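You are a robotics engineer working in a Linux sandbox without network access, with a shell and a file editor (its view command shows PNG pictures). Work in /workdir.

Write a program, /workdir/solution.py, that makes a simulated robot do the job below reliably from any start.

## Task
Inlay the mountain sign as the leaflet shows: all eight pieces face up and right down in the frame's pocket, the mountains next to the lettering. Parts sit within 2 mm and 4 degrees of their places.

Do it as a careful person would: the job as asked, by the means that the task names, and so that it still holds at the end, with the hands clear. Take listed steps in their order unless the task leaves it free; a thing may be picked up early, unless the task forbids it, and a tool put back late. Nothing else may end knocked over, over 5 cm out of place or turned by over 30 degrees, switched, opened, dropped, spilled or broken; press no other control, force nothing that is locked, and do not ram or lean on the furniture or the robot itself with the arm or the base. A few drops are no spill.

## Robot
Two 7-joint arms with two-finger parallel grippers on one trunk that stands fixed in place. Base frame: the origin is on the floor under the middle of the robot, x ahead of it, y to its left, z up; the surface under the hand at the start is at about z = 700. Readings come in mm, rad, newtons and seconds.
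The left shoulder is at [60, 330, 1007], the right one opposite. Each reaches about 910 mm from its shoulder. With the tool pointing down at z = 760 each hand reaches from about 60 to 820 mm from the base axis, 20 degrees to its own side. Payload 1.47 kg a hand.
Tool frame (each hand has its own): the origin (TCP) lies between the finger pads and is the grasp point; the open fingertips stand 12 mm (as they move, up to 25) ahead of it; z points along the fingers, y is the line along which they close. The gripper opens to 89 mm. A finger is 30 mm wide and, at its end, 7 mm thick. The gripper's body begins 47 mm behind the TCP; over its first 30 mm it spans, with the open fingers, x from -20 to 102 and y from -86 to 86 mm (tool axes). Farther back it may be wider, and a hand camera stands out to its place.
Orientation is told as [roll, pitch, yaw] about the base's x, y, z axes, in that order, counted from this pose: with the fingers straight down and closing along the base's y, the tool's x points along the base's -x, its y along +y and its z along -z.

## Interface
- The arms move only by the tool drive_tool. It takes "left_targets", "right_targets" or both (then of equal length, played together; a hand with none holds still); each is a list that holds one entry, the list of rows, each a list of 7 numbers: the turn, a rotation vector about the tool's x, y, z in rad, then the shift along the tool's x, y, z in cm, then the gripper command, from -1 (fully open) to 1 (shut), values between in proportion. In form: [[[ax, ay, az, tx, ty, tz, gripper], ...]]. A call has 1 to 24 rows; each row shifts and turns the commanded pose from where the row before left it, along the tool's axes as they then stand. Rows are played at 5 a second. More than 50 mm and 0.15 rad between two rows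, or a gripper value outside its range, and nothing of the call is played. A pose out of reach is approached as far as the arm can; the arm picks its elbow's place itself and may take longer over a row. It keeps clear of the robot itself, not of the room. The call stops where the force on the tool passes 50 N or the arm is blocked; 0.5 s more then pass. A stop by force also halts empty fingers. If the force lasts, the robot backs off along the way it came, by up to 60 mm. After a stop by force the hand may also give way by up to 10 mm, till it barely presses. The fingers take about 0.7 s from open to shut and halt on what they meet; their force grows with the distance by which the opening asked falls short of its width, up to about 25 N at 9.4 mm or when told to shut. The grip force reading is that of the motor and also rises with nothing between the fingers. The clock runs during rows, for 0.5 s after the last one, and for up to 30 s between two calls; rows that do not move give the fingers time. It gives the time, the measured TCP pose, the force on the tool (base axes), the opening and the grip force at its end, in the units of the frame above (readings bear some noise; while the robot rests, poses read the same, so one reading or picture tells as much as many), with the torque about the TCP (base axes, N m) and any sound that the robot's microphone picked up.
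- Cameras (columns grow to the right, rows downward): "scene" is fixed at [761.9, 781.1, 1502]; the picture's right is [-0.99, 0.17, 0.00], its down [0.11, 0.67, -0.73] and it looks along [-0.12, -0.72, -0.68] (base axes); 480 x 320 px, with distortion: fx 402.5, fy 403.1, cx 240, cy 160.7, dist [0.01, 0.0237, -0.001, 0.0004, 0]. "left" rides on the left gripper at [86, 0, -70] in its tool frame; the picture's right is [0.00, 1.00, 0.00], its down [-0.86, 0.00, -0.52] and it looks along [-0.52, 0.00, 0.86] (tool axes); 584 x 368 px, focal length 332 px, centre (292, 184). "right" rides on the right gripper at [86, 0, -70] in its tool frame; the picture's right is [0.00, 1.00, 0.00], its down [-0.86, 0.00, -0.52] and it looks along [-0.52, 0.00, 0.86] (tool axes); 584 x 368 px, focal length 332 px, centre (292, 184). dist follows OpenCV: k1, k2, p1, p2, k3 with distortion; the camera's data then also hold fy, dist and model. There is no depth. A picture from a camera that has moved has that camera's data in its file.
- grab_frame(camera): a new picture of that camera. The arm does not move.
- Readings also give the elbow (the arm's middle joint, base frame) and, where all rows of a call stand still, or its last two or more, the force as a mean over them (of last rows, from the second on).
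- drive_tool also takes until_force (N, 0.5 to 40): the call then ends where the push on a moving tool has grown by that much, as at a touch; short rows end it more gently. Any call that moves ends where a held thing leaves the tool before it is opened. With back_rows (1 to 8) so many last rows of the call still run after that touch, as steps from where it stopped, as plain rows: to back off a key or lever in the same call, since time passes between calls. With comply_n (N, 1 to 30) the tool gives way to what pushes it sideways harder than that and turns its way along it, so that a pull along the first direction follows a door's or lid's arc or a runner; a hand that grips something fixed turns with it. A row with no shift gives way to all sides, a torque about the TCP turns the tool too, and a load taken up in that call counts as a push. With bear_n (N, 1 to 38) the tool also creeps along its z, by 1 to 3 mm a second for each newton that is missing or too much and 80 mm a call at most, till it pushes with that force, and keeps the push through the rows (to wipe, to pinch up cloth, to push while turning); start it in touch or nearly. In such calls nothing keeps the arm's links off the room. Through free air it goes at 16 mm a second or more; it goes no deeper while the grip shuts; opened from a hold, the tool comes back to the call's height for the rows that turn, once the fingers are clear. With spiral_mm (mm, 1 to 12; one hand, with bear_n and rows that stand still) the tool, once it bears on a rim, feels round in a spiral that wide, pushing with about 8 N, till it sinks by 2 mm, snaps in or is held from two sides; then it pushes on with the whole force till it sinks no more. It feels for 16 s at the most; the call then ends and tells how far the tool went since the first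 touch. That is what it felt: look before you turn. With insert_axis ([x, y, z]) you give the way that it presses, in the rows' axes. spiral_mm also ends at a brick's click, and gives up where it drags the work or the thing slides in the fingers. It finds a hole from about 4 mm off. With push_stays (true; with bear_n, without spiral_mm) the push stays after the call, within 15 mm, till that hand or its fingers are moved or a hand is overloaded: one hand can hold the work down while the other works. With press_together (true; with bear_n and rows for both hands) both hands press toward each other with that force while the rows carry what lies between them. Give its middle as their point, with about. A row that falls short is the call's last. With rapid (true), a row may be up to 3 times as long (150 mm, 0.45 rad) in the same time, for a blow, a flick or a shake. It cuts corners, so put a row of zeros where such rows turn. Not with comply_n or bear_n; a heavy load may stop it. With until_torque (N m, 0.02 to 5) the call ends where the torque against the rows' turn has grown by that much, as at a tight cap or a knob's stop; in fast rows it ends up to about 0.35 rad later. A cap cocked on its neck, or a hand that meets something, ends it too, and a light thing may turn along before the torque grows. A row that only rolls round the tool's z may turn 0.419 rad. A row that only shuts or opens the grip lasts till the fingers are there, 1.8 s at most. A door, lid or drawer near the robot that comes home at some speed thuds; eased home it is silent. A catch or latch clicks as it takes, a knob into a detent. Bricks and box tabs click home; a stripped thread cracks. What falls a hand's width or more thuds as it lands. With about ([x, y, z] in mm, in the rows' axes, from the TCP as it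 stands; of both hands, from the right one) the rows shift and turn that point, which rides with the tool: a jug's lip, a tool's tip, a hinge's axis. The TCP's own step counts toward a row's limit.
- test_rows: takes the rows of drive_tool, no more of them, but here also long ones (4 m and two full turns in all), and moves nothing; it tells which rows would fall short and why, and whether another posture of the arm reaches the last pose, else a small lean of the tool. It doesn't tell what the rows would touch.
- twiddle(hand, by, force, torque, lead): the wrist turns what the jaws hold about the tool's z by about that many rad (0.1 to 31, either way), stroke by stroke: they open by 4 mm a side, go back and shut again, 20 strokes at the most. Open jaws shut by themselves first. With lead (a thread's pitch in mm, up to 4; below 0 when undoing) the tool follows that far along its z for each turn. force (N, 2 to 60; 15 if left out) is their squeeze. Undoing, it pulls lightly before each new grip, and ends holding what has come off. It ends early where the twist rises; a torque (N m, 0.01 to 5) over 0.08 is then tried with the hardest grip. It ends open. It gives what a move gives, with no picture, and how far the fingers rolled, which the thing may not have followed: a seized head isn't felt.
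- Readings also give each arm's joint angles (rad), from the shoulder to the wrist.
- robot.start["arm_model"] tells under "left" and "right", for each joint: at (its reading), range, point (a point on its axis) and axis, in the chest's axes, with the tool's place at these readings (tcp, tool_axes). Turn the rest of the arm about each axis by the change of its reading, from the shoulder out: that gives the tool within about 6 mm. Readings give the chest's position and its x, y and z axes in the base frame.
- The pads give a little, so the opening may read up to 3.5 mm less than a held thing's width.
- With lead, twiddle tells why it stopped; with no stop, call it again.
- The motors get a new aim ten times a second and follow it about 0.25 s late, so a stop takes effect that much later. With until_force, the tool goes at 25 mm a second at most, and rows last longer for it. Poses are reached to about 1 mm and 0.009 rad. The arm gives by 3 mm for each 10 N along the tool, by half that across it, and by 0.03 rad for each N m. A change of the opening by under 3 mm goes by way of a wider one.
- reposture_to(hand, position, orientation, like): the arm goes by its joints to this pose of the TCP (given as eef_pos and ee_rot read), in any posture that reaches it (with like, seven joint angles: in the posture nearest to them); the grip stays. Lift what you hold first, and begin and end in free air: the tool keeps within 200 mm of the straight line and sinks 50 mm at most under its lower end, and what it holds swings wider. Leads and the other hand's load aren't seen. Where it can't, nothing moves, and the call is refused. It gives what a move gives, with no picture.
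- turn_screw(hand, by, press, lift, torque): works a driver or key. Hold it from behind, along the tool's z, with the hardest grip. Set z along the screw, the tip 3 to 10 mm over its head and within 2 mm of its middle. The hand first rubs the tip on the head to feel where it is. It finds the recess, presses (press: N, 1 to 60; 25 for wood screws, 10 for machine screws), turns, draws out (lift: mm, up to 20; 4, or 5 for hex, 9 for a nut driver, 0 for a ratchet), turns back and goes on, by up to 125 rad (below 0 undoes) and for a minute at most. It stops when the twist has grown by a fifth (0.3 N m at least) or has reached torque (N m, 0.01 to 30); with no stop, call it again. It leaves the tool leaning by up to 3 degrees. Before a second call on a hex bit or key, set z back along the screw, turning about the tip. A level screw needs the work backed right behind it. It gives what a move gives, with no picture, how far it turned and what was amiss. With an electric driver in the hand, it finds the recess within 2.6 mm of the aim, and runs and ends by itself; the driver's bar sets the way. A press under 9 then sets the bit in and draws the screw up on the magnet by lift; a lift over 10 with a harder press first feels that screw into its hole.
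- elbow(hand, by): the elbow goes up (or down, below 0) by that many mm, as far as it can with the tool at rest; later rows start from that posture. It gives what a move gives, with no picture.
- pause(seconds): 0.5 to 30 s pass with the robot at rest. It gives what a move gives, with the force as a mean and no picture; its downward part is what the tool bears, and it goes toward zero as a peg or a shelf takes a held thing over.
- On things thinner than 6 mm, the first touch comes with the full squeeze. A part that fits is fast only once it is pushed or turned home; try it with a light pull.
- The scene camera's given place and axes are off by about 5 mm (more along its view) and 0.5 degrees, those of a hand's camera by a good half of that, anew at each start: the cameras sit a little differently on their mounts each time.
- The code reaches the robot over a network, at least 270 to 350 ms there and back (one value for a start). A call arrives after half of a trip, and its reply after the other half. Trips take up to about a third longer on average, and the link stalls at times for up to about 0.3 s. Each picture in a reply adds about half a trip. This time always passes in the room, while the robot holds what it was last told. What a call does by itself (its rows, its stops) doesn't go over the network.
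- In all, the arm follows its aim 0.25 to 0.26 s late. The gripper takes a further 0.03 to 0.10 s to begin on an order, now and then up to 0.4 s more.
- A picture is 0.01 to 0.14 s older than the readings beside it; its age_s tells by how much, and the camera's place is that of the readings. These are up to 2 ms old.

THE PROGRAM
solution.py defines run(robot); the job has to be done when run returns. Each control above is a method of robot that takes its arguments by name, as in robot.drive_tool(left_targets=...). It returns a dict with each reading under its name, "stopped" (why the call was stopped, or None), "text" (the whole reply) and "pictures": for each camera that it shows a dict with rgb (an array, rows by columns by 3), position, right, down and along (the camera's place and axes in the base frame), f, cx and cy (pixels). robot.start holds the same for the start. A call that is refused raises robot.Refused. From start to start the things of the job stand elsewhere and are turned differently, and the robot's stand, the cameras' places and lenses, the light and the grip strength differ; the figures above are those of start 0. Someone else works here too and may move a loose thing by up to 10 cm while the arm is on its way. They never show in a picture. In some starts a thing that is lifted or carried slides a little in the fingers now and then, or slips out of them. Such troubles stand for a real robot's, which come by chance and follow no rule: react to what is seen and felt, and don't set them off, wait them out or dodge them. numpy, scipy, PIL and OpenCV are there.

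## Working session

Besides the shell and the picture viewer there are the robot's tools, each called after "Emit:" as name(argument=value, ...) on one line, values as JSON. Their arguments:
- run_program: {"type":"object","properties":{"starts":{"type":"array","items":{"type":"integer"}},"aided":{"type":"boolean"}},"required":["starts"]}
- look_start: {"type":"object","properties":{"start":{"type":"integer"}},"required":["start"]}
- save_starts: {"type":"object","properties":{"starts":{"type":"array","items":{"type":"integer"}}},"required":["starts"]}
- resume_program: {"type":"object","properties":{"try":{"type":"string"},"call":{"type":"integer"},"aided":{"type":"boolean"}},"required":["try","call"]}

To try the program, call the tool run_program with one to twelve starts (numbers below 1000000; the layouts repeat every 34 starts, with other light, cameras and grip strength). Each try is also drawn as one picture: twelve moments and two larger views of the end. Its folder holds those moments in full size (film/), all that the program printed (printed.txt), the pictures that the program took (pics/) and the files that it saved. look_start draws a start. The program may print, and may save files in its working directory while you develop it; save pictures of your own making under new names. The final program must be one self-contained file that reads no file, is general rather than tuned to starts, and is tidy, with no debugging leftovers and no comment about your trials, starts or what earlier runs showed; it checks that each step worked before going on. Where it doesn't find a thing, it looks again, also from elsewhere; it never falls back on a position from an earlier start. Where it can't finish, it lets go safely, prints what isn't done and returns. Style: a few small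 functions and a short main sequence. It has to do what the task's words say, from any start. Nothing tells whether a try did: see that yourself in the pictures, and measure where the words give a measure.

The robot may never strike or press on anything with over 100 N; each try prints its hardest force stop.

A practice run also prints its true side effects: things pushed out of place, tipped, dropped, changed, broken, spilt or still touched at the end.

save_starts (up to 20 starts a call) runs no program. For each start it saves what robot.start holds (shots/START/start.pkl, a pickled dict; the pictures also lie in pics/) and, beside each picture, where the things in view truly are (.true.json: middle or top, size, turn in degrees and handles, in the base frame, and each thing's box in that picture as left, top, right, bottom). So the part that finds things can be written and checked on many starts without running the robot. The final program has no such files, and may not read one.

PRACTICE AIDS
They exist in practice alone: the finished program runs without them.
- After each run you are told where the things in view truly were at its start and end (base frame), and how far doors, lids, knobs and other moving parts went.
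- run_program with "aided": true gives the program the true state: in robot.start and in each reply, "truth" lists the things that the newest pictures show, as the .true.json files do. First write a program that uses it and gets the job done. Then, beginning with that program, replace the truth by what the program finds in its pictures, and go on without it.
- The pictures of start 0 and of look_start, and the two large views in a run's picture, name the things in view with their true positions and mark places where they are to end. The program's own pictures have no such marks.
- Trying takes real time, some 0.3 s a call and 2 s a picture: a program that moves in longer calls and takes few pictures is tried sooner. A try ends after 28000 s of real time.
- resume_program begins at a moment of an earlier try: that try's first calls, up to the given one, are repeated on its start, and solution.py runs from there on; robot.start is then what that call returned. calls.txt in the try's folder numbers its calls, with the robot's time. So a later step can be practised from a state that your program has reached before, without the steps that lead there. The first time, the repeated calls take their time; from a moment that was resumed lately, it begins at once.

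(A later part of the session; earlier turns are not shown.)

```bash
cd /workdir; for s in 0 1 3 4; do echo "=== $s"; grep -n -E "Looking|STOP|test:|located|slid |frame \[.*\] <[0-9]{3}|PLAN" runs/015_start$s/printed.txt | cut -c1-220; done
```

```text
=== 0
1:[2 0s] frame [0.92 0.00 0.00 0.82 0.40 0.00] <591.7 -121.3 699.9 yaw -120.3 tilt 0.0,0.0>
10:[71 83s] frame [0.72 0.00 0.00 0.00 0.00 0.00 0.87 0.00 0.00 0.00 0.00 0.88 0.00 0.00 0.54 0.00 0.00 0.00 0.00] <587.8 -117.0 698.8 yaw -120.7 tilt 0.0,0.0>
25:[84 121s] PLAN brown mountain piece 1 right 0.40 50.67 68.67 <-1.1 -10.2 35.2 az -133.6 z -0.00,-0.00> <486.1 -259.1 699.4 yaw -149.3 tilt 0.0,0.0>
34:[103 185s] PLAN brown mountain piece 1 right 0.00 39.70 57.70 <-2.6 -9.9 42.6 az 90.0 z 0.00,0.00> None
40:  STOP stopped in row 9 (right hand): the held thing left the tool; the commanded pose is now the measured one
42:Looking again: the brown mountain piece 1 slipped out of the fingers.
44:[119 216s] frame [0.93 0.00 0.00] <615.2 -92.5 699.4 yaw -120.8 tilt 0.0,-0.0>
54:[128 228s] PLAN brown mountain piece 1 right 0.00 39.70 57.70 <-2.6 -9.9 42.6 az 90.0 z 0.00,0.00> None
70:[151 274s] PLAN red mountain piece 2 right 0.00 39.70 57.70 <1.5 0.0 42.6 az -90.0 z 0.00,0.00> None
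85:[176 322s] PLAN brown mountain piece 3 right 0.00 39.70 57.70 <-1.2 0.0 42.6 az -90.0 z 0.00,0.00> None
101:[199 362s] PLAN red mountain piece 4 right 1.45 65.51 83.51 <-14.9 7.8 35.0 az 180.0 z -0.50,0.00> <449.3 -199.1 699.7 yaw -92.2 tilt 0.0,0.0>
110:[215 403s] PLAN red mountain piece 4 right 0.00 39.70 57.70 <2.5 -9.2 42.6 az -90.0 z 0.00,0.00> None
125:[241 450s] PLAN blue sky piece 1 right 0.55 39.70 57.70 <2.7 17.1 37.6 az 90.0 z -0.00,-0.07> None
147:[276 517s] PLAN blue sky piece 2 left 0.30 39.70 57.70 <-2.1 0.3 30.6 az -90.0 z 0.00,-0.00> <401.3 -67.1 699.7 yaw -121.0 tilt 0.0,0.0>
157:[294 557s] PLAN blue sky piece 2 right 0.40 39.70 57.70 <-2.1 11.3 36.6 az -90.0 z 0.00,0.00> None
173:[325 620s] PLAN blue sky piece 3 right 0.65 52.42 70.42 <-6.0 1.6 29.8 az 26.6 z -0.08,-0.04> <581.3 124.9 699.7 yaw -121.0 tilt 0.0,0.0>
182:[338 649s] PLAN blue sky piece 3 right 0.00 39.70 57.70 <1.3 4.9 36.6 az 90.0 z 0.00,0.00> None
198:[364 695s] PLAN blue sky piece 4 right 0.00 39.70 57.70 <-2.1 9.5 36.6 az -90.0 z 0.00,0.00> None
=== 1
1:[2 0s] frame [0.72 0.00 0.00 0.96 0.00 0.00] <630.6 -246.1 701.3 yaw -140.8 tilt -0.0,0.0>
10:[72 93s] frame [0.90 0.00 0.00 0.86 0.00 0.00 0.78 0.00 0.00 0.00 0.00 0.00 0.00 0.00 0.00 0.00 0.00 0.00 0.00 0.86 0.00 0.00] <631.1 -249.2 700.0 yaw -140.9 tilt -0.0,0.0>
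23:[84 131s] PLAN brown mountain piece 1 right 0.51 39.70 57.70 <-2.6 -9.4 44.5 az 90.0 z -0.00,-0.14> None
38:[110 202s] PLAN red mountain piece 2 right 0.00 39.70 57.70 <1.5 0.0 42.6 az 90.0 z 0.00,0.00> None
54:[134 246s] PLAN brown mountain piece 3 right 0.00 39.70 57.70 <-1.2 0.0 42.6 az -90.0 z 0.00,0.00> None
72:Looking again: the red mountain piece 4 has not been seen yet.
74:[163 299s] frame [0.84 0.57 0.00] <631.4 -245.4 699.6 yaw -141.2 tilt 0.0,0.0>
80:[172 312s] PLAN red mountain piece 4 right 1.35 65.51 83.51 <-14.9 7.8 35.0 az 180.0 z -0.42,0.00> <644.3 -5.8 699.6 yaw -112.5 tilt 0.0,0.0>
89:[186 347s] PLAN red mountain piece 4 right 0.00 39.70 57.70 <2.5 -9.2 42.6 az 90.0 z 0.00,0.00> None
104:[211 400s] PLAN blue sky piece 1 right 0.51 39.70 57.70 <2.7 18.7 38.5 az -90.0 z 0.00,-0.14> None
115:Looking again: the frame is not where it was.
120:[234 448s] frame [0.81 0.00 0.00] <631.8 -245.0 699.5 yaw -141.4 tilt 0.0,0.0>
126:[243 461s] PLAN blue sky piece 1 right 0.00 39.70 57.70 <2.7 15.4 36.6 az 90.0 z 0.00,0.00> None
148:[280 541s] PLAN blue sky piece 2 left 0.30 39.70 57.70 <-2.1 0.3 30.6 az -90.0 z 0.00,-0.00> <452.3 -137.8 699.5 yaw -141.4 tilt 0.0,0.0>
159:[296 580s] PLAN blue sky piece 2 right 0.40 39.70 57.70 <-2.1 11.3 36.6 az 90.0 z 0.00,0.00> None
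174:[321 626s] PLAN blue sky piece 3 right 0.00 39.70 57.70 <1.3 4.9 36.6 az 90.0 z 0.00,0.00> None
190:[345 670s] PLAN blue sky piece 4 right 0.00 39.70 57.70 <-2.1 9.5 36.6 az 90.0 z 0.00,0.00> None
=== 3
1:[2 0s] frame [0.81 0.00 0.00 0.96 0.00 0.00 0.00] <629.3 -96.0 701.8 yaw -131.6 tilt 0.0,-0.0>
10:[72 94s] frame [0.72 0.00 0.00 0.84 0.00 0.00 0.78 0.00 0.00 0.89 0.00 0.00 0.00 0.00 0.00] <628.1 -97.6 701.6 yaw -131.6 tilt 0.0,-0.0>
25:[84 131s] PLAN brown mountain piece 1 right 0.00 39.70 57.70 <-2.6 -9.9 42.6 az 90.0 z 0.00,0.00> None
41:[112 203s] PLAN red mountain piece 2 right 0.20 39.70 57.70 <1.5 0.5 43.6 az 90.0 z -0.00,-0.07> None
72:Looking again: the red mountain piece 2 does not go into its slot.
77:[178 309s] frame [0.91 0.00 0.00] <632.7 -96.0 699.6 yaw -132.0 tilt 0.0,-0.0>
86:[187 323s] PLAN red mountain piece 2 right 0.00 39.70 57.70 <1.5 0.0 42.6 az 90.0 z 0.00,0.00> None
102:[214 374s] PLAN brown mountain piece 3 right 0.00 39.70 57.70 <-1.2 0.0 42.6 az 90.0 z 0.00,0.00> None
106:Looking again: the fingers missed the brown mountain piece 3.
108:[226 394s] frame [0.90 0.00 0.00] <632.9 -96.1 699.5 yaw -132.0 tilt 0.0,-0.0>
118:[235 407s] PLAN brown mountain piece 3 right 0.00 39.70 57.70 <-1.2 0.0 42.6 az 90.0 z 0.00,0.00> None
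135:[260 457s] PLAN red mountain piece 4 right 2.47 48.70 66.70 <3.3 -10.8 36.1 az -42.0 z -0.53,0.47> <446.2 11.0 699.5 yaw -132.1 tilt 0.0,0.0>
144:[279 500s] PLAN red mountain piece 4 right 0.00 39.70 57.70 <2.5 -9.2 42.6 az 90.0 z 0.00,0.00> None
161:[308 553s] PLAN blue sky piece 1 right 0.44 39.70 57.70 <2.7 14.5 37.6 az 90.0 z 0.00,0.07> None
183:[346 625s] PLAN blue sky piece 2 left 0.30 39.70 57.70 <-2.1 0.3 30.6 az 90.0 z -0.00,0.00> <422.2 -37.0 699.4 yaw -160.5 tilt 0.0,0.0>
192:[366 671s] PLAN blue sky piece 2 right 0.40 39.70 57.70 <-2.1 11.3 36.6 az 90.0 z 0.00,0.00> None
210:[395 727s] PLAN blue sky piece 3 left 0.47 39.70 57.70 <1.3 0.0 30.6 az 90.0 z 0.00,-0.00> <422.2 -37.0 699.5 yaw -160.4 tilt 0.0,0.0>
221:[411 764s] PLAN blue sky piece 3 right 0.40 39.70 57.70 <1.3 4.9 36.6 az 90.0 z 0.00,0.00> None
258:Looking again: the blue sky piece 3 does not go into its slot.
263:[479 877s] frame [0.83 0.00] <623.0 -89.6 699.5 yaw -132.6 tilt 0.0,-0.0>
267:[488 889s] PLAN blue sky piece 3 right 0.00 39.70 57.70 <1.3 4.9 36.6 az 90.0 z 0.00,0.00> None
285:[516 939s] PLAN blue sky piece 4 right 0.00 39.70 57.70 <-2.1 9.5 36.6 az 90.0 z 0.00,0.00> None
=== 4
1:[2 0s] frame [0.85 0.00 0.00 0.96 0.00 0.00] <647.7 -95.1 701.9 yaw -150.6 tilt -0.0,0.0>
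10:[75 92s] frame [0.71 0.44 0.00 0.00 0.92 0.00 0.00 0.65 0.00 0.00 0.00 0.00 0.00 0.00 0.00 0.00 0.82 0.00 0.00 0.00 0.00 0.00] <645.0 -102.6 701.6 yaw -150.6 tilt 0.0,-0.0>
24:[87 130s] PLAN brown mountain piece 1 right 0.18 39.70 57.70 <-2.6 -9.9 42.6 az 90.0 z 0.00,0.00> None
28:  STOP stopped in row 8 (right hand): the held thing left the tool; the commanded pose is now the measured one
30:Looking again: the brown mountain piece 1 slipped out of the fingers.
32:[103 174s] frame [0.95 0.00 0.00] <643.4 -97.2 699.4 yaw -150.6 tilt 0.0,0.0>
41:[112 187s] PLAN brown mountain piece 1 right 0.18 39.70 57.70 <-2.6 -9.9 42.6 az 90.0 z 0.00,0.00> None
63:[147 256s] PLAN red mountain piece 2 left 1.47 39.70 57.70 <1.5 -0.5 43.6 az 90.0 z 0.00,0.07> None
82:Looking again: the red mountain piece 2 does not go into its slot.
86:[188 328s] frame [0.96 0.00 0.00] <643.7 -97.5 699.7 yaw -150.7 tilt -0.0,-0.0>
94:[197 341s] located red mountain piece 2 0.91 <618.0 111.7 699.8 yaw -150.7 tilt 1.7,-0.8> <-58.3 -182.6 -12.9 yaw -0.0 tilt 1.7,-0.8>
95:[197 341s] PLAN red mountain piece 2 left 0.79 39.70 57.70 <1.5 -0.5 43.6 az 90.0 z 0.00,0.07> None
113:Looking again: the red mountain piece 2 does not go into its slot.
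115:  STOP stopped in row 5 (left hand): the held thing left the tool; the commanded pose is now the measured one
116:Looking again: the red mountain piece 2 slipped out of the fingers.
118:[233 410s] frame [0.96 0.00 0.00] <643.7 -97.5 699.7 yaw -150.7 tilt -0.0,0.0>
128:[242 424s] PLAN red mountain piece 2 left 0.79 39.70 57.70 <1.5 -0.5 43.6 az -90.0 z -0.00,0.07> None
147:Looking again: the red mountain piece 2 does not go into its slot.
152:[285 505s] frame [0.94 0.00 0.00] <644.1 -97.4 699.7 yaw -150.7 tilt 0.0,0.0>
163:[295 528s] PLAN red mountain piece 2 right 0.60 39.70 57.70 <1.5 0.5 43.6 az 90.0 z -0.00,-0.07> None
178:[320 574s] PLAN brown mountain piece 3 right 0.00 39.70 57.70 <-1.2 0.0 42.6 az 90.0 z 0.00,0.00> None
193:[343 615s] PLAN red mountain piece 4 right 1.89 48.70 66.70 <1.9 -9.6 37.8 az -42.0 z -0.37,0.33> <617.9 110.0 699.8 yaw -150.6 tilt 0.0,0.0>
202:[362 654s] PLAN red mountain piece 4 right 0.00 39.70 57.70 <2.5 -9.2 42.6 az 90.0 z 0.00,0.00> None
219:[388 702s] PLAN blue sky piece 1 right 0.40 39.70 57.70 <2.7 15.4 36.6 az 90.0 z 0.00,0.00> None
236:[412 750s] PLAN blue sky piece 2 left 0.30 39.70 57.70 <-2.1 0.3 30.6 az 90.0 z -0.00,0.00> <389.9 -70.0 699.7 yaw -179.3 tilt 0.0,0.0>
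246:[430 794s] PLAN blue sky piece 2 right 0.40 39.70 57.70 <-2.1 11.3 36.6 az 90.0 z 0.00,0.00> None
262:[459 845s] PLAN blue sky piece 3 right 1.27 58.61 76.61 <-15.4 -4.6 30.4 az -0.0 z -0.42,0.00> <389.9 -70.0 699.8 yaw 152.1 tilt 0.0,0.0>
270:[476 882s] PLAN blue sky piece 3 right 0.00 39.70 57.70 <1.3 4.9 36.6 az 90.0 z 0.00,0.00> None
287:[504 930s] PLAN blue sky piece 4 right 0.00 39.70 57.70 <-2.1 9.5 36.6 az 90.0 z 0.00,0.00> None
```

```bash
cd /workdir; for s in 17 22 2 5; do echo "=== $s"; grep -n -E "Looking|STOP|test:|located|slid |PLAN" runs/015_start$s/printed.txt | cut -c1-220; done
```

```text
=== 17
26:[86 142s] PLAN brown mountain piece 1 right 0.00 39.70 57.70 <-2.6 -9.9 42.6 az 90.0 z 0.00,0.00> None
41:[113 217s] PLAN red mountain piece 2 right 0.56 39.70 57.70 <1.5 0.0 42.6 az 90.0 z 0.00,0.00> None
56:[136 258s] PLAN brown mountain piece 3 right 0.51 39.70 57.70 <-1.2 -0.5 44.5 az 90.0 z 0.00,0.14> None
73:[161 301s] PLAN red mountain piece 4 right 3.35 48.70 60.70 <3.3 -10.8 36.1 az -42.0 z -0.53,0.47> <618.9 100.4 699.6 yaw -133.0 tilt 0.0,0.0>
82:[176 336s] PLAN red mountain piece 4 right 0.20 39.70 57.70 <2.5 -9.6 43.6 az 90.0 z 0.00,0.07> None
97:[200 382s] PLAN blue sky piece 1 right 0.00 39.70 57.70 <2.7 4.4 30.6 az 90.0 z -0.00,0.00> <618.9 100.4 699.6 yaw -133.0 tilt 0.0,0.0>
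104:[215 414s] PLAN blue sky piece 1 right 1.77 39.70 57.70 <2.7 11.4 39.8 az 90.0 z 0.00,0.28> None
126:[250 476s] PLAN blue sky piece 2 left 0.30 39.70 57.70 <-2.1 0.3 30.6 az -90.0 z 0.00,-0.00> <618.9 100.4 699.6 yaw -133.0 tilt 0.0,0.0>
137:[268 517s] PLAN blue sky piece 2 right 2.56 39.70 57.70 <-2.1 6.2 40.3 az 90.0 z 0.00,0.34> None
156:Looking again: no clear way.
165:[307 592s] PLAN blue sky piece 3 left 3.67 39.70 57.70 <1.3 -0.1 40.3 az -90.0 z -0.00,0.34> None
181:Looking again: no room for the fingertips.
184:[344 651s] located blue sky piece 3 1.00 <679.9 -124.7 731.3 yaw -66.3 tilt -41.8,-11.1> <-32.5 0.1 18.6 yaw 67.1 tilt -41.8,-11.1>
186:[346 662s] PLAN blue sky piece 3 right 1.71 52.42 70.42 <-19.8 -5.3 26.1 az -153.4 z 0.43,0.21> <474.9 -55.6 699.7 yaw -133.4 tilt 0.0,0.0>
190:Looking again: the fingers missed the blue sky piece 3.
197:[367 703s] located blue sky piece 3 0.87 <657.1 -148.2 712.9 yaw -132.9 tilt 0.8,-1.4> <-0.6 -1.2 0.2 yaw 0.4 tilt 0.8,-1.4>
198:Looking again: no clear way.
209:[387 744s] located blue sky piece 3 0.93 <657.5 -147.9 713.1 yaw -133.3 tilt -0.9,-1.3> <-1.1 -1.4 0.5 yaw -0.2 tilt -0.9,-1.3>
210:Looking again: no clear way.
217:[399 770s] located blue sky piece 3 0.93 <657.7 -148.2 713.0 yaw -133.2 tilt -0.8,-1.0> <-0.7 -0.6 0.3 yaw -0.1 tilt -0.8,-1.0>
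218:Looking again: no clear way.
225:[411 795s] located blue sky piece 3 0.91 <657.6 -148.3 713.3 yaw -133.4 tilt -0.7,-1.0> <-0.5 -0.6 0.6 yaw -0.1 tilt -0.7,-1.0>
226:Looking again: no clear way.
=== 22
25:[83 123s] PLAN brown mountain piece 1 right 0.88 39.70 57.70 <-2.6 -10.4 43.6 az 90.0 z 0.00,0.07> None
32:  STOP stopped in row 12 (right hand): the held thing left the tool; the commanded pose is now the measured one
34:Looking again: the brown mountain piece 1 slipped out of the fingers.
46:[106 180s] located brown mountain piece 1 0.74 <666.1 -29.1 732.6 az 113.6 z 0.92,0.40> <45.9 21.9 20.3 az -111.0 z -0.93,0.36>
47:[106 180s] PLAN brown mountain piece 1 right 3.01 24.00 42.00 <24.1 -22.0 12.0 az 47.6 z -0.74,0.67> <485.6 -87.4 711.6 yaw -127.7 tilt 26.7,-25.5>
50:  STOP stopped in row 9 (right hand): the held thing left the tool; the commanded pose is now the measured one
52:Looking again: the brown mountain piece 1 slipped out of the fingers.
63:[126 223s] located brown mountain piece 1 0.84 <666.0 -31.1 732.4 az 114.0 z 0.92,0.40> <47.4 23.1 20.1 az -110.7 z -0.93,0.36>
64:[126 223s] PLAN brown mountain piece 1 right 3.01 24.00 42.00 <23.8 -22.4 12.0 az 46.7 z -0.73,0.69> <485.5 -87.4 711.6 yaw -127.7 tilt 26.7,-25.5>
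80:[154 288s] PLAN brown mountain piece 1 right 0.88 39.70 57.70 <-2.6 -10.4 43.6 az 90.0 z 0.00,0.07> None
102:[186 356s] PLAN red mountain piece 2 left 0.90 39.70 57.70 <1.5 -0.5 43.6 az -90.0 z -0.00,0.07> None
117:[212 403s] PLAN brown mountain piece 3 left 0.00 39.70 57.70 <-1.2 0.0 42.6 az -90.0 z 0.00,0.00> None
121:  STOP stopped in row 10 (left hand): the held thing left the tool; the commanded pose is now the measured one
123:Looking again: the brown mountain piece 3 slipped out of the fingers.
133:[232 435s] PLAN brown mountain piece 3 left 0.01 39.70 57.70 <-1.2 0.0 42.6 az -90.0 z 0.00,0.00> None
148:[258 487s] PLAN red mountain piece 4 left 1.78 48.70 66.70 <1.8 -9.4 37.9 az -42.0 z -0.31,0.28> <485.5 -88.0 699.5 yaw -135.6 tilt 0.0,0.0>
152:  STOP stopped in row 10 (left hand): the held thing left the tool; the commanded pose is now the measured one
154:Looking again: the red mountain piece 4 slipped out of the fingers.
163:[279 526s] PLAN red mountain piece 4 left 1.43 48.70 66.70 <1.8 -9.4 37.9 az -42.0 z -0.31,0.28> <485.5 -88.0 699.5 yaw -135.9 tilt 0.0,0.0>
171:[293 561s] PLAN red mountain piece 4 left 0.00 39.70 57.70 <2.5 -9.2 42.6 az -90.0 z 0.00,0.00> None
185:[320 607s] PLAN blue sky piece 1 left 1.90 39.70 57.70 <2.7 11.4 39.8 az 90.0 z 0.00,0.28> None
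203:[346 654s] PLAN blue sky piece 2 left 1.42 39.70 57.70 <-2.1 8.3 39.2 az -90.0 z -0.00,0.21> None
212:  STOP stopped in row 6 (left hand): the held thing left the tool; the commanded pose is now the measured one
213:Looking again: the blue sky piece 2 slipped out of the fingers.
220:[372 702s] located blue sky piece 2 1.00 <696.0 -48.6 717.6 yaw -130.5 tilt -0.4,9.2> <6.0 4.2 5.1 yaw 5.6 tilt -0.4,9.2>
222:[375 717s] slid 5.22 [-1.40 0.20 3.50]
223:Looking again: the blue sky piece 2 is not right down.
230:[388 737s] located blue sky piece 2 0.85 <699.9 -45.3 717.8 yaw -132.1 tilt -0.7,9.5> <0.4 4.4 5.3 yaw 4.0 tilt -0.7,9.5>
231:Looking again: no way to get hold of the blue sky piece 2.
237:[400 761s] located blue sky piece 2 0.88 <700.0 -45.3 717.5 yaw -132.2 tilt -0.5,9.8> <0.5 4.8 4.9 yaw 3.8 tilt -0.5,9.8>
238:Looking again: no way to get hold of the blue sky piece 2.
244:[412 787s] located blue sky piece 2 0.88 <699.6 -45.4 717.9 yaw -132.1 tilt -0.2,9.2> <1.0 4.6 5.4 yaw 3.9 tilt -0.2,9.2>
245:Looking again: no way to get hold of the blue sky piece 2.
251:[424 816s] located blue sky piece 2 0.89 <699.6 -45.1 718.0 yaw -132.1 tilt -0.3,9.2> <0.7 4.4 5.4 yaw 4.0 tilt -0.3,9.2>
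252:Looking again: no way to get hold of the blue sky piece 2.
258:[436 841s] located blue sky piece 2 0.89 <700.0 -45.1 717.4 yaw -132.2 tilt -0.4,10.2> <0.6 4.7 4.9 yaw 3.8 tilt -0.4,10.2>
259:Looking again: no way to get hold of the blue sky piece 2.
=== 2
24:[82 123s] PLAN brown mountain piece 1 right 0.00 39.70 57.70 <-2.6 -9.9 42.6 az -90.0 z 0.00,0.00> None
29:  STOP stopped in row 11 (right hand): the held thing left the tool; the commanded pose is now the measured one
31:Looking again: the brown mountain piece 1 slipped out of the fingers.
42:[106 175s] located brown mountain piece 1 0.94 <580.9 -177.9 713.8 yaw -146.7 tilt -0.6,-0.3> <96.0 4.5 1.5 yaw -11.8 tilt -0.6,-0.3>
43:[106 175s] PLAN brown mountain piece 1 right 0.00 39.70 57.70 <-2.6 -9.9 42.6 az 90.0 z 0.00,0.00> None
59:[134 236s] PLAN red mountain piece 2 right 0.00 39.70 57.70 <1.5 0.0 42.6 az 90.0 z 0.00,0.00> None
65:  STOP stopped in row 11 (right hand): the held thing left the tool; the commanded pose is now the measured one
67:Looking again: the red mountain piece 2 slipped out of the fingers.
79:[155 270s] PLAN red mountain piece 2 right 0.40 73.56 89.00 <-18.3 6.4 30.2 az -0.0 z -0.00,0.00> <456.5 -231.7 699.3 yaw -135.0 tilt 0.0,0.0>
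83:Looking again: the fingers missed the red mountain piece 2.
93:[178 321s] located red mountain piece 2 0.89 <514.2 -12.9 723.0 az 68.7 z -0.00,0.00> <-9.5 -162.6 10.7 az -156.4 z -0.00,-0.01>
94:Looking again: no way to get hold of the red mountain piece 2.
104:[190 350s] located red mountain piece 2 0.88 <514.2 -12.8 723.1 az 68.6 z -0.00,0.00> <-9.7 -162.5 10.7 az -156.5 z 0.00,-0.00>
105:Looking again: no way to get hold of the red mountain piece 2.
115:[202 376s] located red mountain piece 2 0.87 <514.0 -12.6 722.5 az 68.6 z 0.01,0.00> <-9.4 -163.0 10.1 az -156.5 z -0.01,0.00>
116:Looking again: no way to get hold of the red mountain piece 2.
126:[214 405s] located red mountain piece 2 0.91 <514.1 -12.7 722.7 az 68.7 z -0.00,0.00> <-9.7 -162.8 10.4 az -156.4 z -0.00,-0.00>
127:Looking again: no way to get hold of the red mountain piece 2.
137:[226 435s] located red mountain piece 2 0.86 <514.0 -12.8 722.8 az 68.5 z 0.01,-0.00> <-9.3 -162.9 10.5 az -156.6 z -0.01,0.01>
138:Looking again: no way to get hold of the red mountain piece 2.
=== 5
22:Looking again: the brown mountain piece 1 has not been seen yet.
35:[94 160s] PLAN brown mountain piece 1 right 0.58 39.70 57.70 <-2.6 -5.0 37.5 az 90.0 z -0.00,0.09> <534.1 -143.6 699.3 yaw -144.9 tilt 0.0,0.0>
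38:Looking again: the fingers met something beside the brown mountain piece 1.
45:[112 205s] PLAN brown mountain piece 1 right 0.67 39.70 51.70 <-2.6 -5.0 37.5 az 90.0 z -0.00,0.09> <594.1 132.4 699.3 yaw -87.8 tilt 0.0,0.0>
52:Looking again: no clear way.
53:Looking again: no clear way.
54:Looking again: no clear way.
55:Looking again: no clear way.
56:Looking again: no clear way.
58:Looking again: no clear way.
59:Looking again: no clear way.
60:Looking again: no clear way.
```

```bash
cd /workdir; sed -n 22,135p runs/015_start22/printed.txt | grep -v found | cut -c1-200
```

```text
[83 123s] PLAN brown mountain piece 1 right 0.88 39.70 57.70 <-2.6 -10.4 43.6 az 90.0 z 0.00,0.07> None
[86 147s]   at right <470.1 -76.1 801.9 az -36.8 z 0.06,-0.04> stretch 402 roll -1.84/-1.72
[87 147s]   track brown mountain piece 1 [0.77 0.77] <-0.3 1.1 0.0 yaw 0.1 tilt 0.0,-0.0>
[91 156s] gripped 39.50 39.70 <0.1 -0.3 0.2 yaw -0.2 tilt 0.0,-0.0> [0.70 -0.30 0.50]
[92 158s]   at right <469.9 -76.5 807.9 az -36.8 z 0.06,-0.04> stretch 402 roll -1.84/-1.74
[93 158s]   watch brown mountain piece 1 0.64 <0.3 -0.6 -0.0 yaw 0.0 tilt 0.0,0.4>
[93 158s]   slid? 0.81 1.73 <0.5 0.8 -0.8 yaw 0.1 tilt 0.2,1.3>
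  STOP stopped in row 12 (right hand): the held thing left the tool; the commanded pose is now the measured one
[94 162s]   at right <679.0 26.7 805.8 az -45.3 z 0.05,-0.05> stretch 635 roll -1.78/-1.71
Looking again: the brown mountain piece 1 slipped out of the fingers.
[96 166s]   at right <579.1 45.0 952.2 az -45.0 z 0.00,0.00> stretch 596 roll -1.73/-1.63
[97 166s] frame [0.96 0.00 0.00] <653.2 -32.4 699.3 yaw -135.3 tilt 0.0,-0.0>
[99 170s]   at right <678.3 6.8 896.2 az -119.7 z 0.19,0.33> stretch 563 roll -0.81/-0.73
[102 175s]   at right <614.9 60.5 876.5 az -30.3 z 0.13,-0.07> stretch 598 roll -1.90/-1.79
[105 180s]   at right <692.5 26.6 922.5 az -120.1 z 0.15,0.26> stretch 605 roll -0.67/-0.61
[106 180s] located brown mountain piece 1 0.74 <666.1 -29.1 732.6 az 113.6 z 0.92,0.40> <45.9 21.9 20.3 az -111.0 z -0.93,0.36>
[106 180s] PLAN brown mountain piece 1 right 3.01 24.00 42.00 <24.1 -22.0 12.0 az 47.6 z -0.74,0.67> <485.6 -87.4 711.6 yaw -127.7 tilt 26.7,-25.5>
[108 195s]   at right <677.7 -24.0 826.2 az -66.8 z -0.00,-0.00> stretch 618 roll -1.52/-1.43
[113 205s] gripped 24.20 24.00 <0.2 0.2 -0.0 yaw 0.1 tilt -0.0,0.4> [-0.20 -0.40 -0.80]
  STOP stopped in row 9 (right hand): the held thing left the tool; the commanded pose is now the measured one
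[114 207s]   at right <676.0 -25.4 821.7 az -66.8 z -0.00,-0.01> stretch 616 roll -1.51/-1.44
Looking again: the brown mountain piece 1 slipped out of the fingers.
[116 210s]   at right <578.7 47.5 951.3 az -45.2 z -0.00,-0.01> stretch 599 roll -1.72/-1.62
[117 210s] frame [0.94 0.00 0.00] <653.4 -32.5 699.3 yaw -135.4 tilt 0.0,-0.0>
[119 215s]   at right <672.3 -11.1 895.9 az -104.8 z 0.05,0.19> stretch 595 roll -0.96/-0.89
[122 219s]   at right <595.9 11.6 876.9 az -30.0 z 0.13,-0.07> stretch 554 roll -1.93/-1.81
[125 223s]   at right <663.3 -17.6 923.4 az -75.0 z -0.08,0.29> stretch 611 roll -1.54/-1.44
[126 223s] located brown mountain piece 1 0.84 <666.0 -31.1 732.4 az 114.0 z 0.92,0.40> <47.4 23.1 20.1 az -110.7 z -0.93,0.36>
[126 223s] PLAN brown mountain piece 1 right 3.01 24.00 42.00 <23.8 -22.4 12.0 az 46.7 z -0.73,0.69> <485.5 -87.4 711.6 yaw -127.7 tilt 26.7,-25.5>
[134 248s] gripped 23.90 24.00 <-0.6 -0.3 -0.2 yaw -0.0 tilt 0.2,0.1> [-0.60 -0.20 0.30]
[135 250s]   at right <677.0 -25.0 829.1 az -66.2 z -0.00,-0.00> stretch 617 roll -1.52/-1.45
[136 250s]   watch brown mountain piece 1 1.00 <-0.3 0.4 -0.1 yaw -0.0 tilt 0.0,0.3>
[137 256s]   at right <421.7 -87.6 782.2 az -88.9 z 0.76,0.02> stretch 297 roll 1.07/1.17
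[139 263s] laid <1.3 -1.3 3.1 yaw -0.4 tilt -0.1,0.4>
[141 267s]   at right <423.3 -89.7 783.9 az -89.1 z 0.77,0.01> stretch 296 roll 1.05/1.15
[144 276s]   at right <679.4 -137.9 949.9 az 105.1 z 0.00,0.00> stretch 603 roll 1.61/1.44
[145 276s] frame [0.93 0.00 0.00 0.00] <652.5 -31.3 699.3 yaw -135.3 tilt 0.0,-0.0>
[147 280s]   at right <505.0 -95.5 897.9 az 165.2 z 0.19,-0.05> stretch 412 roll 0.92/0.88
[150 285s]   at right <483.8 -168.0 877.2 az 89.8 z -0.00,0.15> stretch 384 roll 1.75/1.73
[154 288s] PLAN brown mountain piece 1 right 0.88 39.70 57.70 <-2.6 -10.4 43.6 az 90.0 z 0.00,0.07> None
[157 302s]   at right <482.1 -75.0 803.0 az -49.5 z 0.04,-0.05> stretch 417 roll -1.63/-1.62
[158 302s]   track brown mountain piece 1 [0.93] <0.6 1.2 0.0 yaw -0.2 tilt 0.0,0.0>
[161 310s] gripped 39.80 39.70 <-0.0 -0.2 0.3 yaw -0.1 tilt -0.1,-0.0> [-0.20 0.40 -0.40]
[162 313s]   at right <482.1 -76.6 808.1 az -49.6 z 0.04,-0.05> stretch 417 roll -1.63/-1.61
[163 313s]   watch brown mountain piece 1 0.74 <0.2 -0.3 0.0 yaw -0.0 tilt -0.0,0.5>
[163 313s]   slid? 0.81 1.26 <0.4 0.6 -0.4 yaw 0.0 tilt 0.1,1.1>
[164 317s]   at right <677.2 26.1 806.2 az -45.1 z 0.04,-0.04> stretch 634 roll -1.79/-1.77
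[165 317s]   watch brown mountain piece 1 0.90 <0.1 0.2 -0.0 yaw 0.0 tilt 0.0,0.3>
[165 317s]   track frame [0.95] <0.6 1.1 0.0 yaw -0.1 tilt 0.0,0.0>
[168 322s]   watch brown mountain piece 1 0.76 <-0.1 -0.1 0.0 yaw -0.0 tilt 0.0,0.0>
[168 322s]   track frame [0.94] <-0.1 0.2 0.0 yaw -0.1 tilt 0.0,0.0>
[169 324s] aimed <1.3 1.3 2.2 yaw -0.1 tilt -0.2,-0.0> 4.28 [0.10 0.80 -0.80] False
[170 326s] entered <1.4 2.3 -4.2 yaw -0.1 tilt -0.2,-0.0> -2.12 [-0.10 -0.40 -0.50] False
[171 328s] rested <-0.4 -0.3 -3.3 yaw -0.1 tilt -0.2,0.2> -1.28 [0.70 -1.10 -1.10] False
[175 336s] touched -0.02 [0.40 -0.30 -0.70] stopped in row 13 (right hand): the force on the tool changed by as mu
[177 343s]   at right <309.3 -346.0 1039.3 az -79.9 z 0.00,0.00> stretch 328 roll -1.81/-1.64
[179 348s]   at left <657.8 -41.7 861.5 az 105.1 z 0.05,-0.19> stretch 600 roll 0.87/0.84
[182 353s]   at left <603.3 -61.5 848.4 az 29.9 z 0.13,0.07> stretch 586 roll 1.88/1.80
[185 356s]   at left <653.7 -33.2 884.2 az 74.9 z -0.07,-0.29> stretch 613 roll 1.49/1.40
[186 356s] mount 0.99 <653.8 -30.7 699.4 yaw -135.5 tilt 0.0,0.0>
[186 356s] calibrated left 0.99 <0.9 -0.1 -0.3 yaw 0.2 tilt -0.2,0.0> <653.8 -30.7 699.4 yaw -135.5 tilt 0.0,0.0>
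[186 356s] PLAN red mountain piece 2 left 0.90 39.70 57.70 <1.5 -0.5 43.6 az -90.0 z -0.00,0.07> None
[188 361s]   at left <653.3 177.9 802.4 az 124.8 z 0.04,-0.06> stretch 526 roll 0.77/0.81
[189 361s]   track red mountain piece 2 [0.94] <-1.1 -0.9 0.0 yaw -0.2 tilt 0.0,-0.0>
[193 369s] gripped 39.40 39.70 <0.2 0.3 0.1 yaw -0.2 tilt -0.3,0.2> [-0.70 0.70 0.30]
[194 372s]   at left <652.4 179.2 807.3 az 124.5 z 0.04,-0.06> stretch 525 roll 0.78/0.81
[195 372s]   watch red mountain piece 2 0.83 <1.1 1.8 -0.0 yaw 0.0 tilt -0.1,-0.7>
[196 376s]   at left <656.2 -7.9 806.0 az 134.5 z 0.06,-0.06> stretch 590 roll 0.30/0.35
[197 376s]   watch red mountain piece 2 0.83 <0.3 -0.2 -0.0 yaw 0.0 tilt -0.0,-0.2>
[197 376s]   track frame [1.00] <0.3 -0.4 0.0 yaw -0.0 tilt 0.0,-0.0>
[201 382s]   watch red mountain piece 2 0.85 <-0.1 -0.2 -0.0 yaw 0.0 tilt -0.0,-0.2>
[201 382s]   track frame [1.00] <0.0 -0.2 0.0 yaw 0.1 tilt -0.0,0.0>
[205 388s] aimed <0.0 0.7 2.3 yaw -0.2 tilt -0.3,-0.2> 3.99 [0.20 0.30 -1.50] False
[206 390s] entered <0.9 1.1 -1.9 yaw -0.1 tilt -0.5,-0.2> -0.21 [-2.10 1.30 2.70] False
[207 392s] rested <0.8 1.0 -1.8 yaw -0.1 tilt -0.2,-0.0> -0.13 [-0.70 -1.20 2.20] True
[211 400s] touched -0.18 [0.50 1.10 -0.10] stopped in row 13 (left hand): the force on the tool changed by as muc
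[212 403s] PLAN brown mountain piece 3 left 0.00 39.70 57.70 <-1.2 0.0 42.6 az -90.0 z 0.00,0.00> None
[214 406s]   at left <508.3 69.7 801.0 az 131.9 z 0.00,-0.00> stretch 444 roll 0.31/0.35
[215 406s]   track brown mountain piece 3 [0.94] <-0.8 -0.7 0.0 yaw -0.2 tilt 0.0,-0.0>
[219 415s] gripped 39.50 39.70 <0.8 -0.3 0.1 yaw 0.1 tilt 0.4,0.1> [-0.60 0.60 1.10]
  STOP stopped in row 10 (left hand): the held thing left the tool; the commanded pose is now the measured one
[220 418s]   at left <506.3 68.0 806.4 az 131.8 z 0.00,-0.00> stretch 443 roll 0.31/0.34
Looking again: the brown mountain piece 3 slipped out of the fingers.
[222 422s]   at left <559.7 -87.6 956.1 az 30.3 z 0.00,-0.00> stretch 607 roll 1.92/1.83
[223 422s] frame [0.92 0.00 0.00] <656.0 -28.7 699.4 yaw -135.6 tilt 0.0,0.0>
[225 427s]   at left <515.0 46.4 898.2 az 104.8 z 0.05,-0.19> stretch 444 roll 0.93/0.91
[228 432s]   at left <434.1 23.8 880.6 az 30.0 z 0.13,0.08> stretch 413 roll 1.75/1.71
[232 435s] PLAN brown mountain piece 3 left 0.01 39.70 57.70 <-1.2 0.0 42.6 az -90.0 z 0.00,0.00> None
[234 444s]   at left <508.8 67.8 802.1 az 131.4 z 0.00,0.00> stretch 446 roll 0.32/0.36
[235 444s]   track brown mountain piece 3 [0.98] <0.2 -0.7 0.0 yaw -0.2 tilt 0.0,-0.0>
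```

View /workdir/runs/015_start22/film.png

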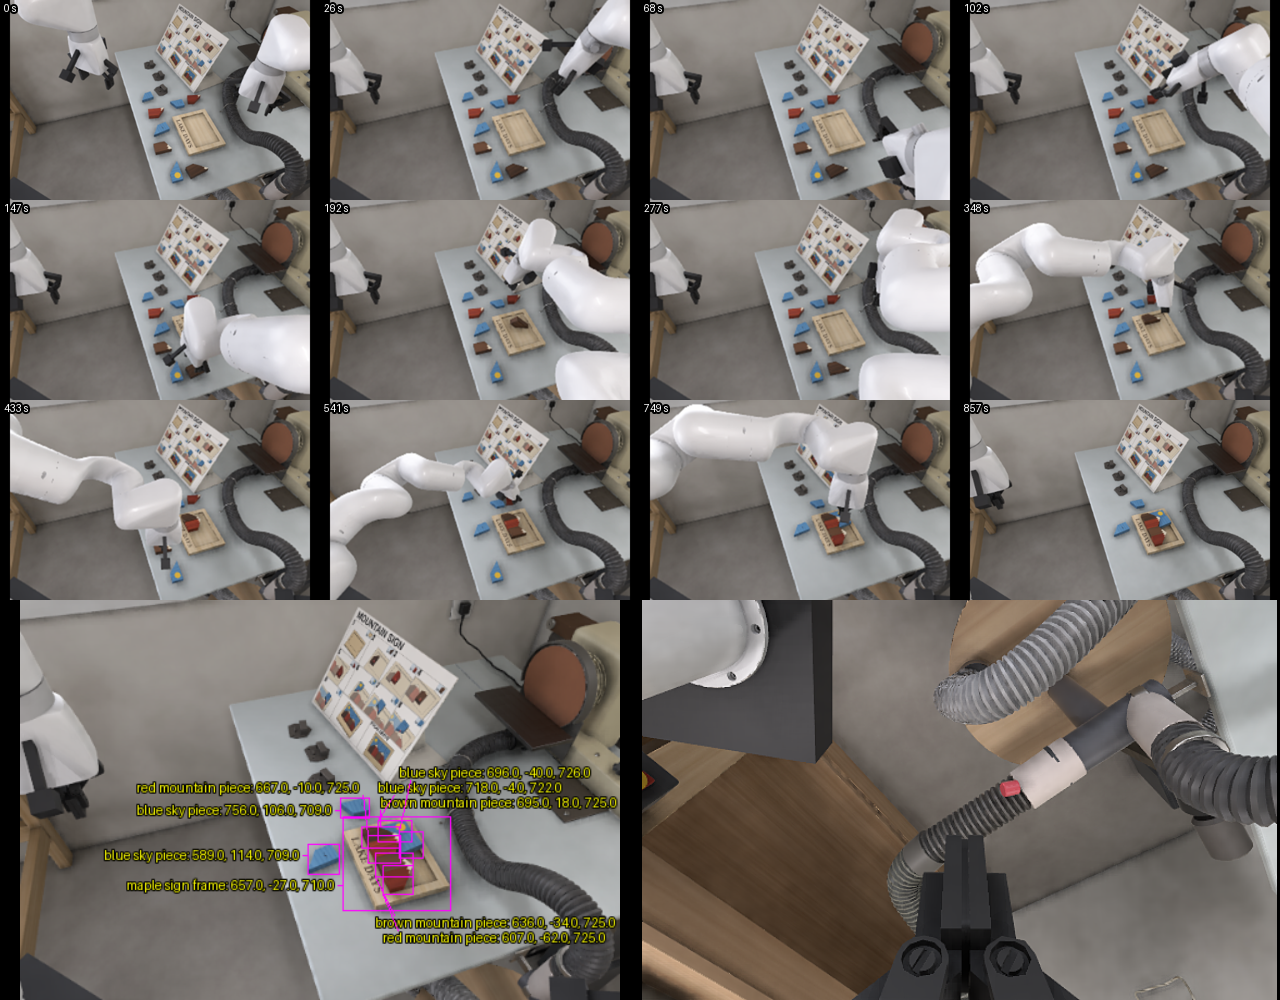

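```bash
cd /workdir; sed -n 25,60p runs/015_start0/printed.txt | grep -v found | cut -c1-200; echo; sed -n 41,102p runs/015_start3/printed.txt | grep -v found | cut -c1-200
```

```text
[84 121s] PLAN brown mountain piece 1 right 0.40 50.67 68.67 <-1.1 -10.2 35.2 az -133.6 z -0.00,-0.00> <486.1 -259.1 699.4 yaw -149.3 tilt 0.0,0.0>
[87 147s]   at right <501.4 -254.8 795.6 az -14.9 z 0.00,0.00> stretch 373 roll -2.71/-2.23
[89 148s]   track brown mountain piece 1 [0.70 0.70] <0.4 -1.3 0.0 yaw 0.6 tilt 0.0,-0.0>
[95 159s] gripped 50.90 50.67 <-0.5 0.8 0.3 yaw 0.1 tilt -0.0,0.5> [0.10 0.20 0.00]
[96 162s]   at right <500.4 -253.7 798.5 az -14.2 z 0.00,0.00> stretch 373 roll -2.72/-2.54
[97 162s]   watch brown mountain piece 1 0.67 <0.1 -0.7 0.1 yaw 0.0 tilt -0.0,-0.1>
[97 162s]   slid? 0.89 3.10 <-0.0 -0.6 -0.1 yaw 0.4 tilt -1.1,-1.0>
[99 174s]   at right <481.5 -249.4 794.8 az 77.2 z 0.01,0.00> stretch 352 roll 1.98/2.11
[101 181s] laid <0.5 0.2 0.5 yaw -0.0 tilt 0.0,0.0>
[103 185s] PLAN brown mountain piece 1 right 0.00 39.70 57.70 <-2.6 -9.9 42.6 az 90.0 z 0.00,0.00> None
[106 196s]   at right <484.2 -249.4 801.8 az -59.3 z -0.00,0.00> stretch 359 roll -1.92/-1.80
[107 196s]   track brown mountain piece 1 [0.95] <1.2 -0.2 0.0 yaw -0.4 tilt -0.0,0.0>
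[112 206s] gripped 39.50 39.70 <-0.4 -0.9 -0.8 yaw -0.0 tilt 0.2,-0.2> [-0.70 0.30 0.20]
[113 208s]   at right <482.7 -248.7 805.3 az -59.6 z -0.00,-0.00> stretch 358 roll -1.91/-1.81
[114 208s]   watch brown mountain piece 1 0.81 <0.6 -0.2 -0.0 yaw -0.0 tilt -0.0,0.7>
  STOP stopped in row 9 (right hand): the held thing left the tool; the commanded pose is now the measured one
[115 211s]   at right <568.1 -109.7 805.9 az -38.7 z -0.01,0.01> stretch 483 roll -2.07/-1.83
Looking again: the brown mountain piece 1 slipped out of the fingers.
[118 216s]   at right <512.4 -41.3 954.5 az -45.0 z 0.00,0.00> stretch 499 roll -1.79/-1.70
[119 216s] frame [0.93 0.00 0.00] <615.2 -92.5 699.4 yaw -120.8 tilt 0.0,-0.0>
[121 220s]   at right <585.8 -98.4 897.7 az -119.9 z 0.10,0.17> stretch 477 roll -0.77/-0.70
[124 225s]   at right <503.4 -74.8 879.3 az -30.1 z 0.13,-0.07> stretch 433 roll -1.93/-1.83
[128 228s] PLAN brown mountain piece 1 right 0.00 39.70 57.70 <-2.6 -9.9 42.6 az 90.0 z 0.00,0.00> None
[130 237s]   at right <509.3 -203.8 803.1 az -53.2 z -0.00,-0.00> stretch 394 roll -1.94/-1.84
[131 237s]   track brown mountain piece 1 [0.98] <-1.0 -0.8 0.0 yaw -0.4 tilt -0.0,0.0>
[135 246s] gripped 39.70 39.70 <-0.2 0.3 0.4 yaw -0.1 tilt -0.0,0.2> [0.70 -0.30 -0.10]
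[136 249s]   at right <510.8 -201.4 805.9 az -53.2 z -0.00,-0.00> stretch 396 roll -1.93/-1.83
[137 249s]   watch brown mountain piece 1 0.86 <-0.2 0.0 0.1 yaw 0.0 tilt 0.0,0.1>
[138 252s]   at right <625.1 -30.2 804.6 az -30.8 z 0.00,0.00> stretch 564 roll -2.12/-1.94

[112 203s] PLAN red mountain piece 2 right 0.20 39.70 57.70 <1.5 0.5 43.6 az 90.0 z -0.00,-0.07> None
[114 206s]   at right <612.0 120.3 800.1 az -67.7 z -0.02,0.06> stretch 633 roll -1.32/-1.26
[115 206s]   track red mountain piece 2 [0.94] <0.3 0.7 0.0 yaw 0.0 tilt 0.0,0.0>
[121 217s] gripped 39.50 39.70 <-0.2 0.3 1.0 yaw 0.2 tilt -0.3,-0.2> [-0.80 -0.90 2.50]
[122 220s]   at right <613.9 119.8 807.2 az -68.3 z -0.03,0.06> stretch 635 roll -1.31/-1.26
[123 220s]   watch red mountain piece 2 0.78 <-1.3 1.1 0.0 yaw -0.0 tilt 0.0,0.4>
[124 224s]   at right <636.0 -78.6 804.1 az -42.3 z -0.06,0.06> stretch 563 roll -2.07/-1.96
[125 224s]   watch red mountain piece 2 0.76 <-0.2 0.2 0.0 yaw -0.0 tilt -0.0,0.3>
[125 224s]   track frame [0.89] <-0.5 -0.9 0.1 yaw 0.5 tilt 0.0,0.0>
[129 230s]   watch red mountain piece 2 0.82 <-0.2 0.0 0.0 yaw -0.0 tilt -0.0,0.1>
[129 230s]   track frame [0.95] <0.0 -0.4 0.1 yaw -0.0 tilt 0.0,-0.0>
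[133 236s] aimed <-0.3 2.0 1.9 yaw 0.0 tilt -0.3,-0.1> 2.74 [1.10 0.30 -0.50] False
[134 238s] entered <-1.1 3.3 -0.9 yaw 0.1 tilt -0.3,-0.0> -0.03 [-2.40 -1.50 2.60] False
[136 240s]   watch red mountain piece 2 0.85 <-0.1 0.2 -0.0 yaw 0.0 tilt -0.0,0.2>
[136 240s]   track frame [0.94] <0.2 0.1 0.0 yaw 0.0 tilt -0.0,0.0>
[141 247s]   watch red mountain piece 2 0.83 <0.1 -0.1 0.0 yaw -0.0 tilt -0.0,-0.1>
[141 247s]   track frame [0.98] <-0.1 0.1 0.1 yaw 0.0 tilt -0.0,0.0>
[144 252s] aimed <-1.2 1.7 2.2 yaw -0.0 tilt 0.5,-0.0> 3.14 [-0.90 -0.30 -0.60] False
[145 254s] entered <-1.7 2.5 -0.7 yaw 0.1 tilt 0.3,0.0> 0.25 [-3.10 -2.20 3.30] False
[147 256s]   watch red mountain piece 2 0.85 <-0.1 0.1 -0.0 yaw 0.0 tilt 0.0,0.2>
[147 256s]   track frame [0.91] <-0.6 -0.3 0.0 yaw -0.1 tilt -0.0,0.0>
[153 264s]   watch red mountain piece 2 0.81 <0.0 -0.1 0.0 yaw -0.0 tilt 0.0,-0.1>
[153 264s]   track frame [0.94] <-0.1 0.2 -0.0 yaw 0.0 tilt -0.0,0.0>
[157 270s] aimed <-1.9 0.2 1.4 yaw 0.1 tilt 0.2,-0.2> 2.29 [-0.60 -1.60 0.20] False
[158 272s] entered <-2.6 0.3 -0.8 yaw 0.2 tilt 0.1,-0.2> 0.09 [-3.20 -1.00 3.30] False
[160 274s]   watch red mountain piece 2 0.85 <0.0 0.1 -0.0 yaw 0.0 tilt 0.0,0.1>
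[160 274s]   track frame [0.89] <-1.6 -0.2 -0.0 yaw -0.2 tilt -0.0,0.0>
[164 280s]   watch red mountain piece 2 0.85 <0.0 -0.1 0.0 yaw 0.0 tilt 0.0,-0.1>
[164 280s]   track frame [0.98] <0.2 0.1 0.0 yaw -0.0 tilt -0.0,0.0>
[167 284s] aimed <-1.0 2.7 1.5 yaw -0.2 tilt 0.2,-0.3> 2.36 [-1.70 -1.30 -0.30] False
[168 286s] entered <-1.6 1.5 -0.6 yaw -0.1 tilt 0.2,-0.2> 0.29 [-2.90 -2.30 1.70] False
Looking again: the red mountain piece 2 does not go into its slot.
[171 294s]   at right <470.7 -174.9 800.4 az -42.3 z -0.07,0.06> stretch 377 roll -2.17/-2.09
[173 302s] laid <-0.8 1.3 0.3 yaw 0.3 tilt -0.3,0.2>
[175 306s]   at right <471.1 -174.7 802.1 az -41.8 z -0.07,0.07> stretch 376 roll -2.19/-2.11
[177 309s]   at right <539.0 -39.0 959.5 az -30.1 z 0.00,0.00> stretch 523 roll -2.07/-1.98
[178 309s] frame [0.91 0.00 0.00] <632.7 -96.0 699.6 yaw -132.0 tilt 0.0,-0.0>
[180 315s]   at right <482.4 -148.2 901.3 az -120.1 z 0.10,0.17> stretch 369 roll -0.81/-0.83
[183 320s]   at right <396.9 -125.1 882.4 az -29.9 z 0.13,-0.07> stretch 324 roll -1.89/-1.94
[187 323s] PLAN red mountain piece 2 right 0.00 39.70 57.70 <1.5 0.0 42.6 az 90.0 z 0.00,0.00> None
[190 330s]   track red mountain piece 2 [0.86] <0.2 0.2 -0.0 yaw 0.4 tilt 0.0,0.0>
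[196 342s] gripped 39.80 39.70 <0.5 0.1 -0.2 yaw -0.2 tilt 0.2,0.1> [-0.20 1.00 0.00]
[197 345s]   at right <468.2 -169.9 806.0 az -41.6 z 0.00,-0.00> stretch 365 roll -2.04/-2.01
[198 345s]   watch red mountain piece 2 0.67 <-0.9 -0.0 0.1 yaw -0.0 tilt 0.0,0.1>
[198 345s]   slid? 0.77 1.90 <-1.3 1.3 -0.7 yaw 0.2 tilt -0.1,1.2>
[199 348s]   at right <636.0 -75.6 805.0 az -41.6 z 0.00,-0.00> stretch 555 roll -2.00/-1.94
[200 348s]   watch red mountain piece 2 0.63 <0.0 0.1 0.0 yaw 0.0 tilt 0.0,0.2>
[200 348s]   slid? 0.88 1.49 <0.1 1.3 -0.8 yaw 0.2 tilt 0.1,1.0>
[200 348s]   track frame [0.96] <-0.1 -0.1 -0.0 yaw -0.0 tilt -0.0,0.0>
[203 354s]   watch red mountain piece 2 0.80 <-0.1 -0.0 -0.0 yaw 0.0 tilt 0.0,-0.0>
[203 354s]   track frame [0.88] <-0.1 0.1 -0.0 yaw 0.1 tilt -0.0,0.0>
[207 359s] aimed <-0.6 2.2 1.9 yaw 0.0 tilt 0.2,-0.2> 3.95 [-1.40 0.00 -0.20] False
[208 362s] entered <-0.5 1.1 -2.1 yaw -0.1 tilt 0.0,-0.1> -0.03 [-1.70 -1.30 1.60] False
[209 364s] rested <-0.3 0.2 -2.0 yaw -0.2 tilt 0.0,-0.1> 0.07 [0.70 -0.90 1.20] False
[213 371s] touched -0.28 [-0.30 0.70 0.30] stopped in row 13 (right hand): the force on the tool changed by as mu
[214 374s] PLAN brown mountain piece 3 right 0.00 39.70 57.70 <-1.2 0.0 42.6 az 90.0 z 0.00,0.00> None
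```

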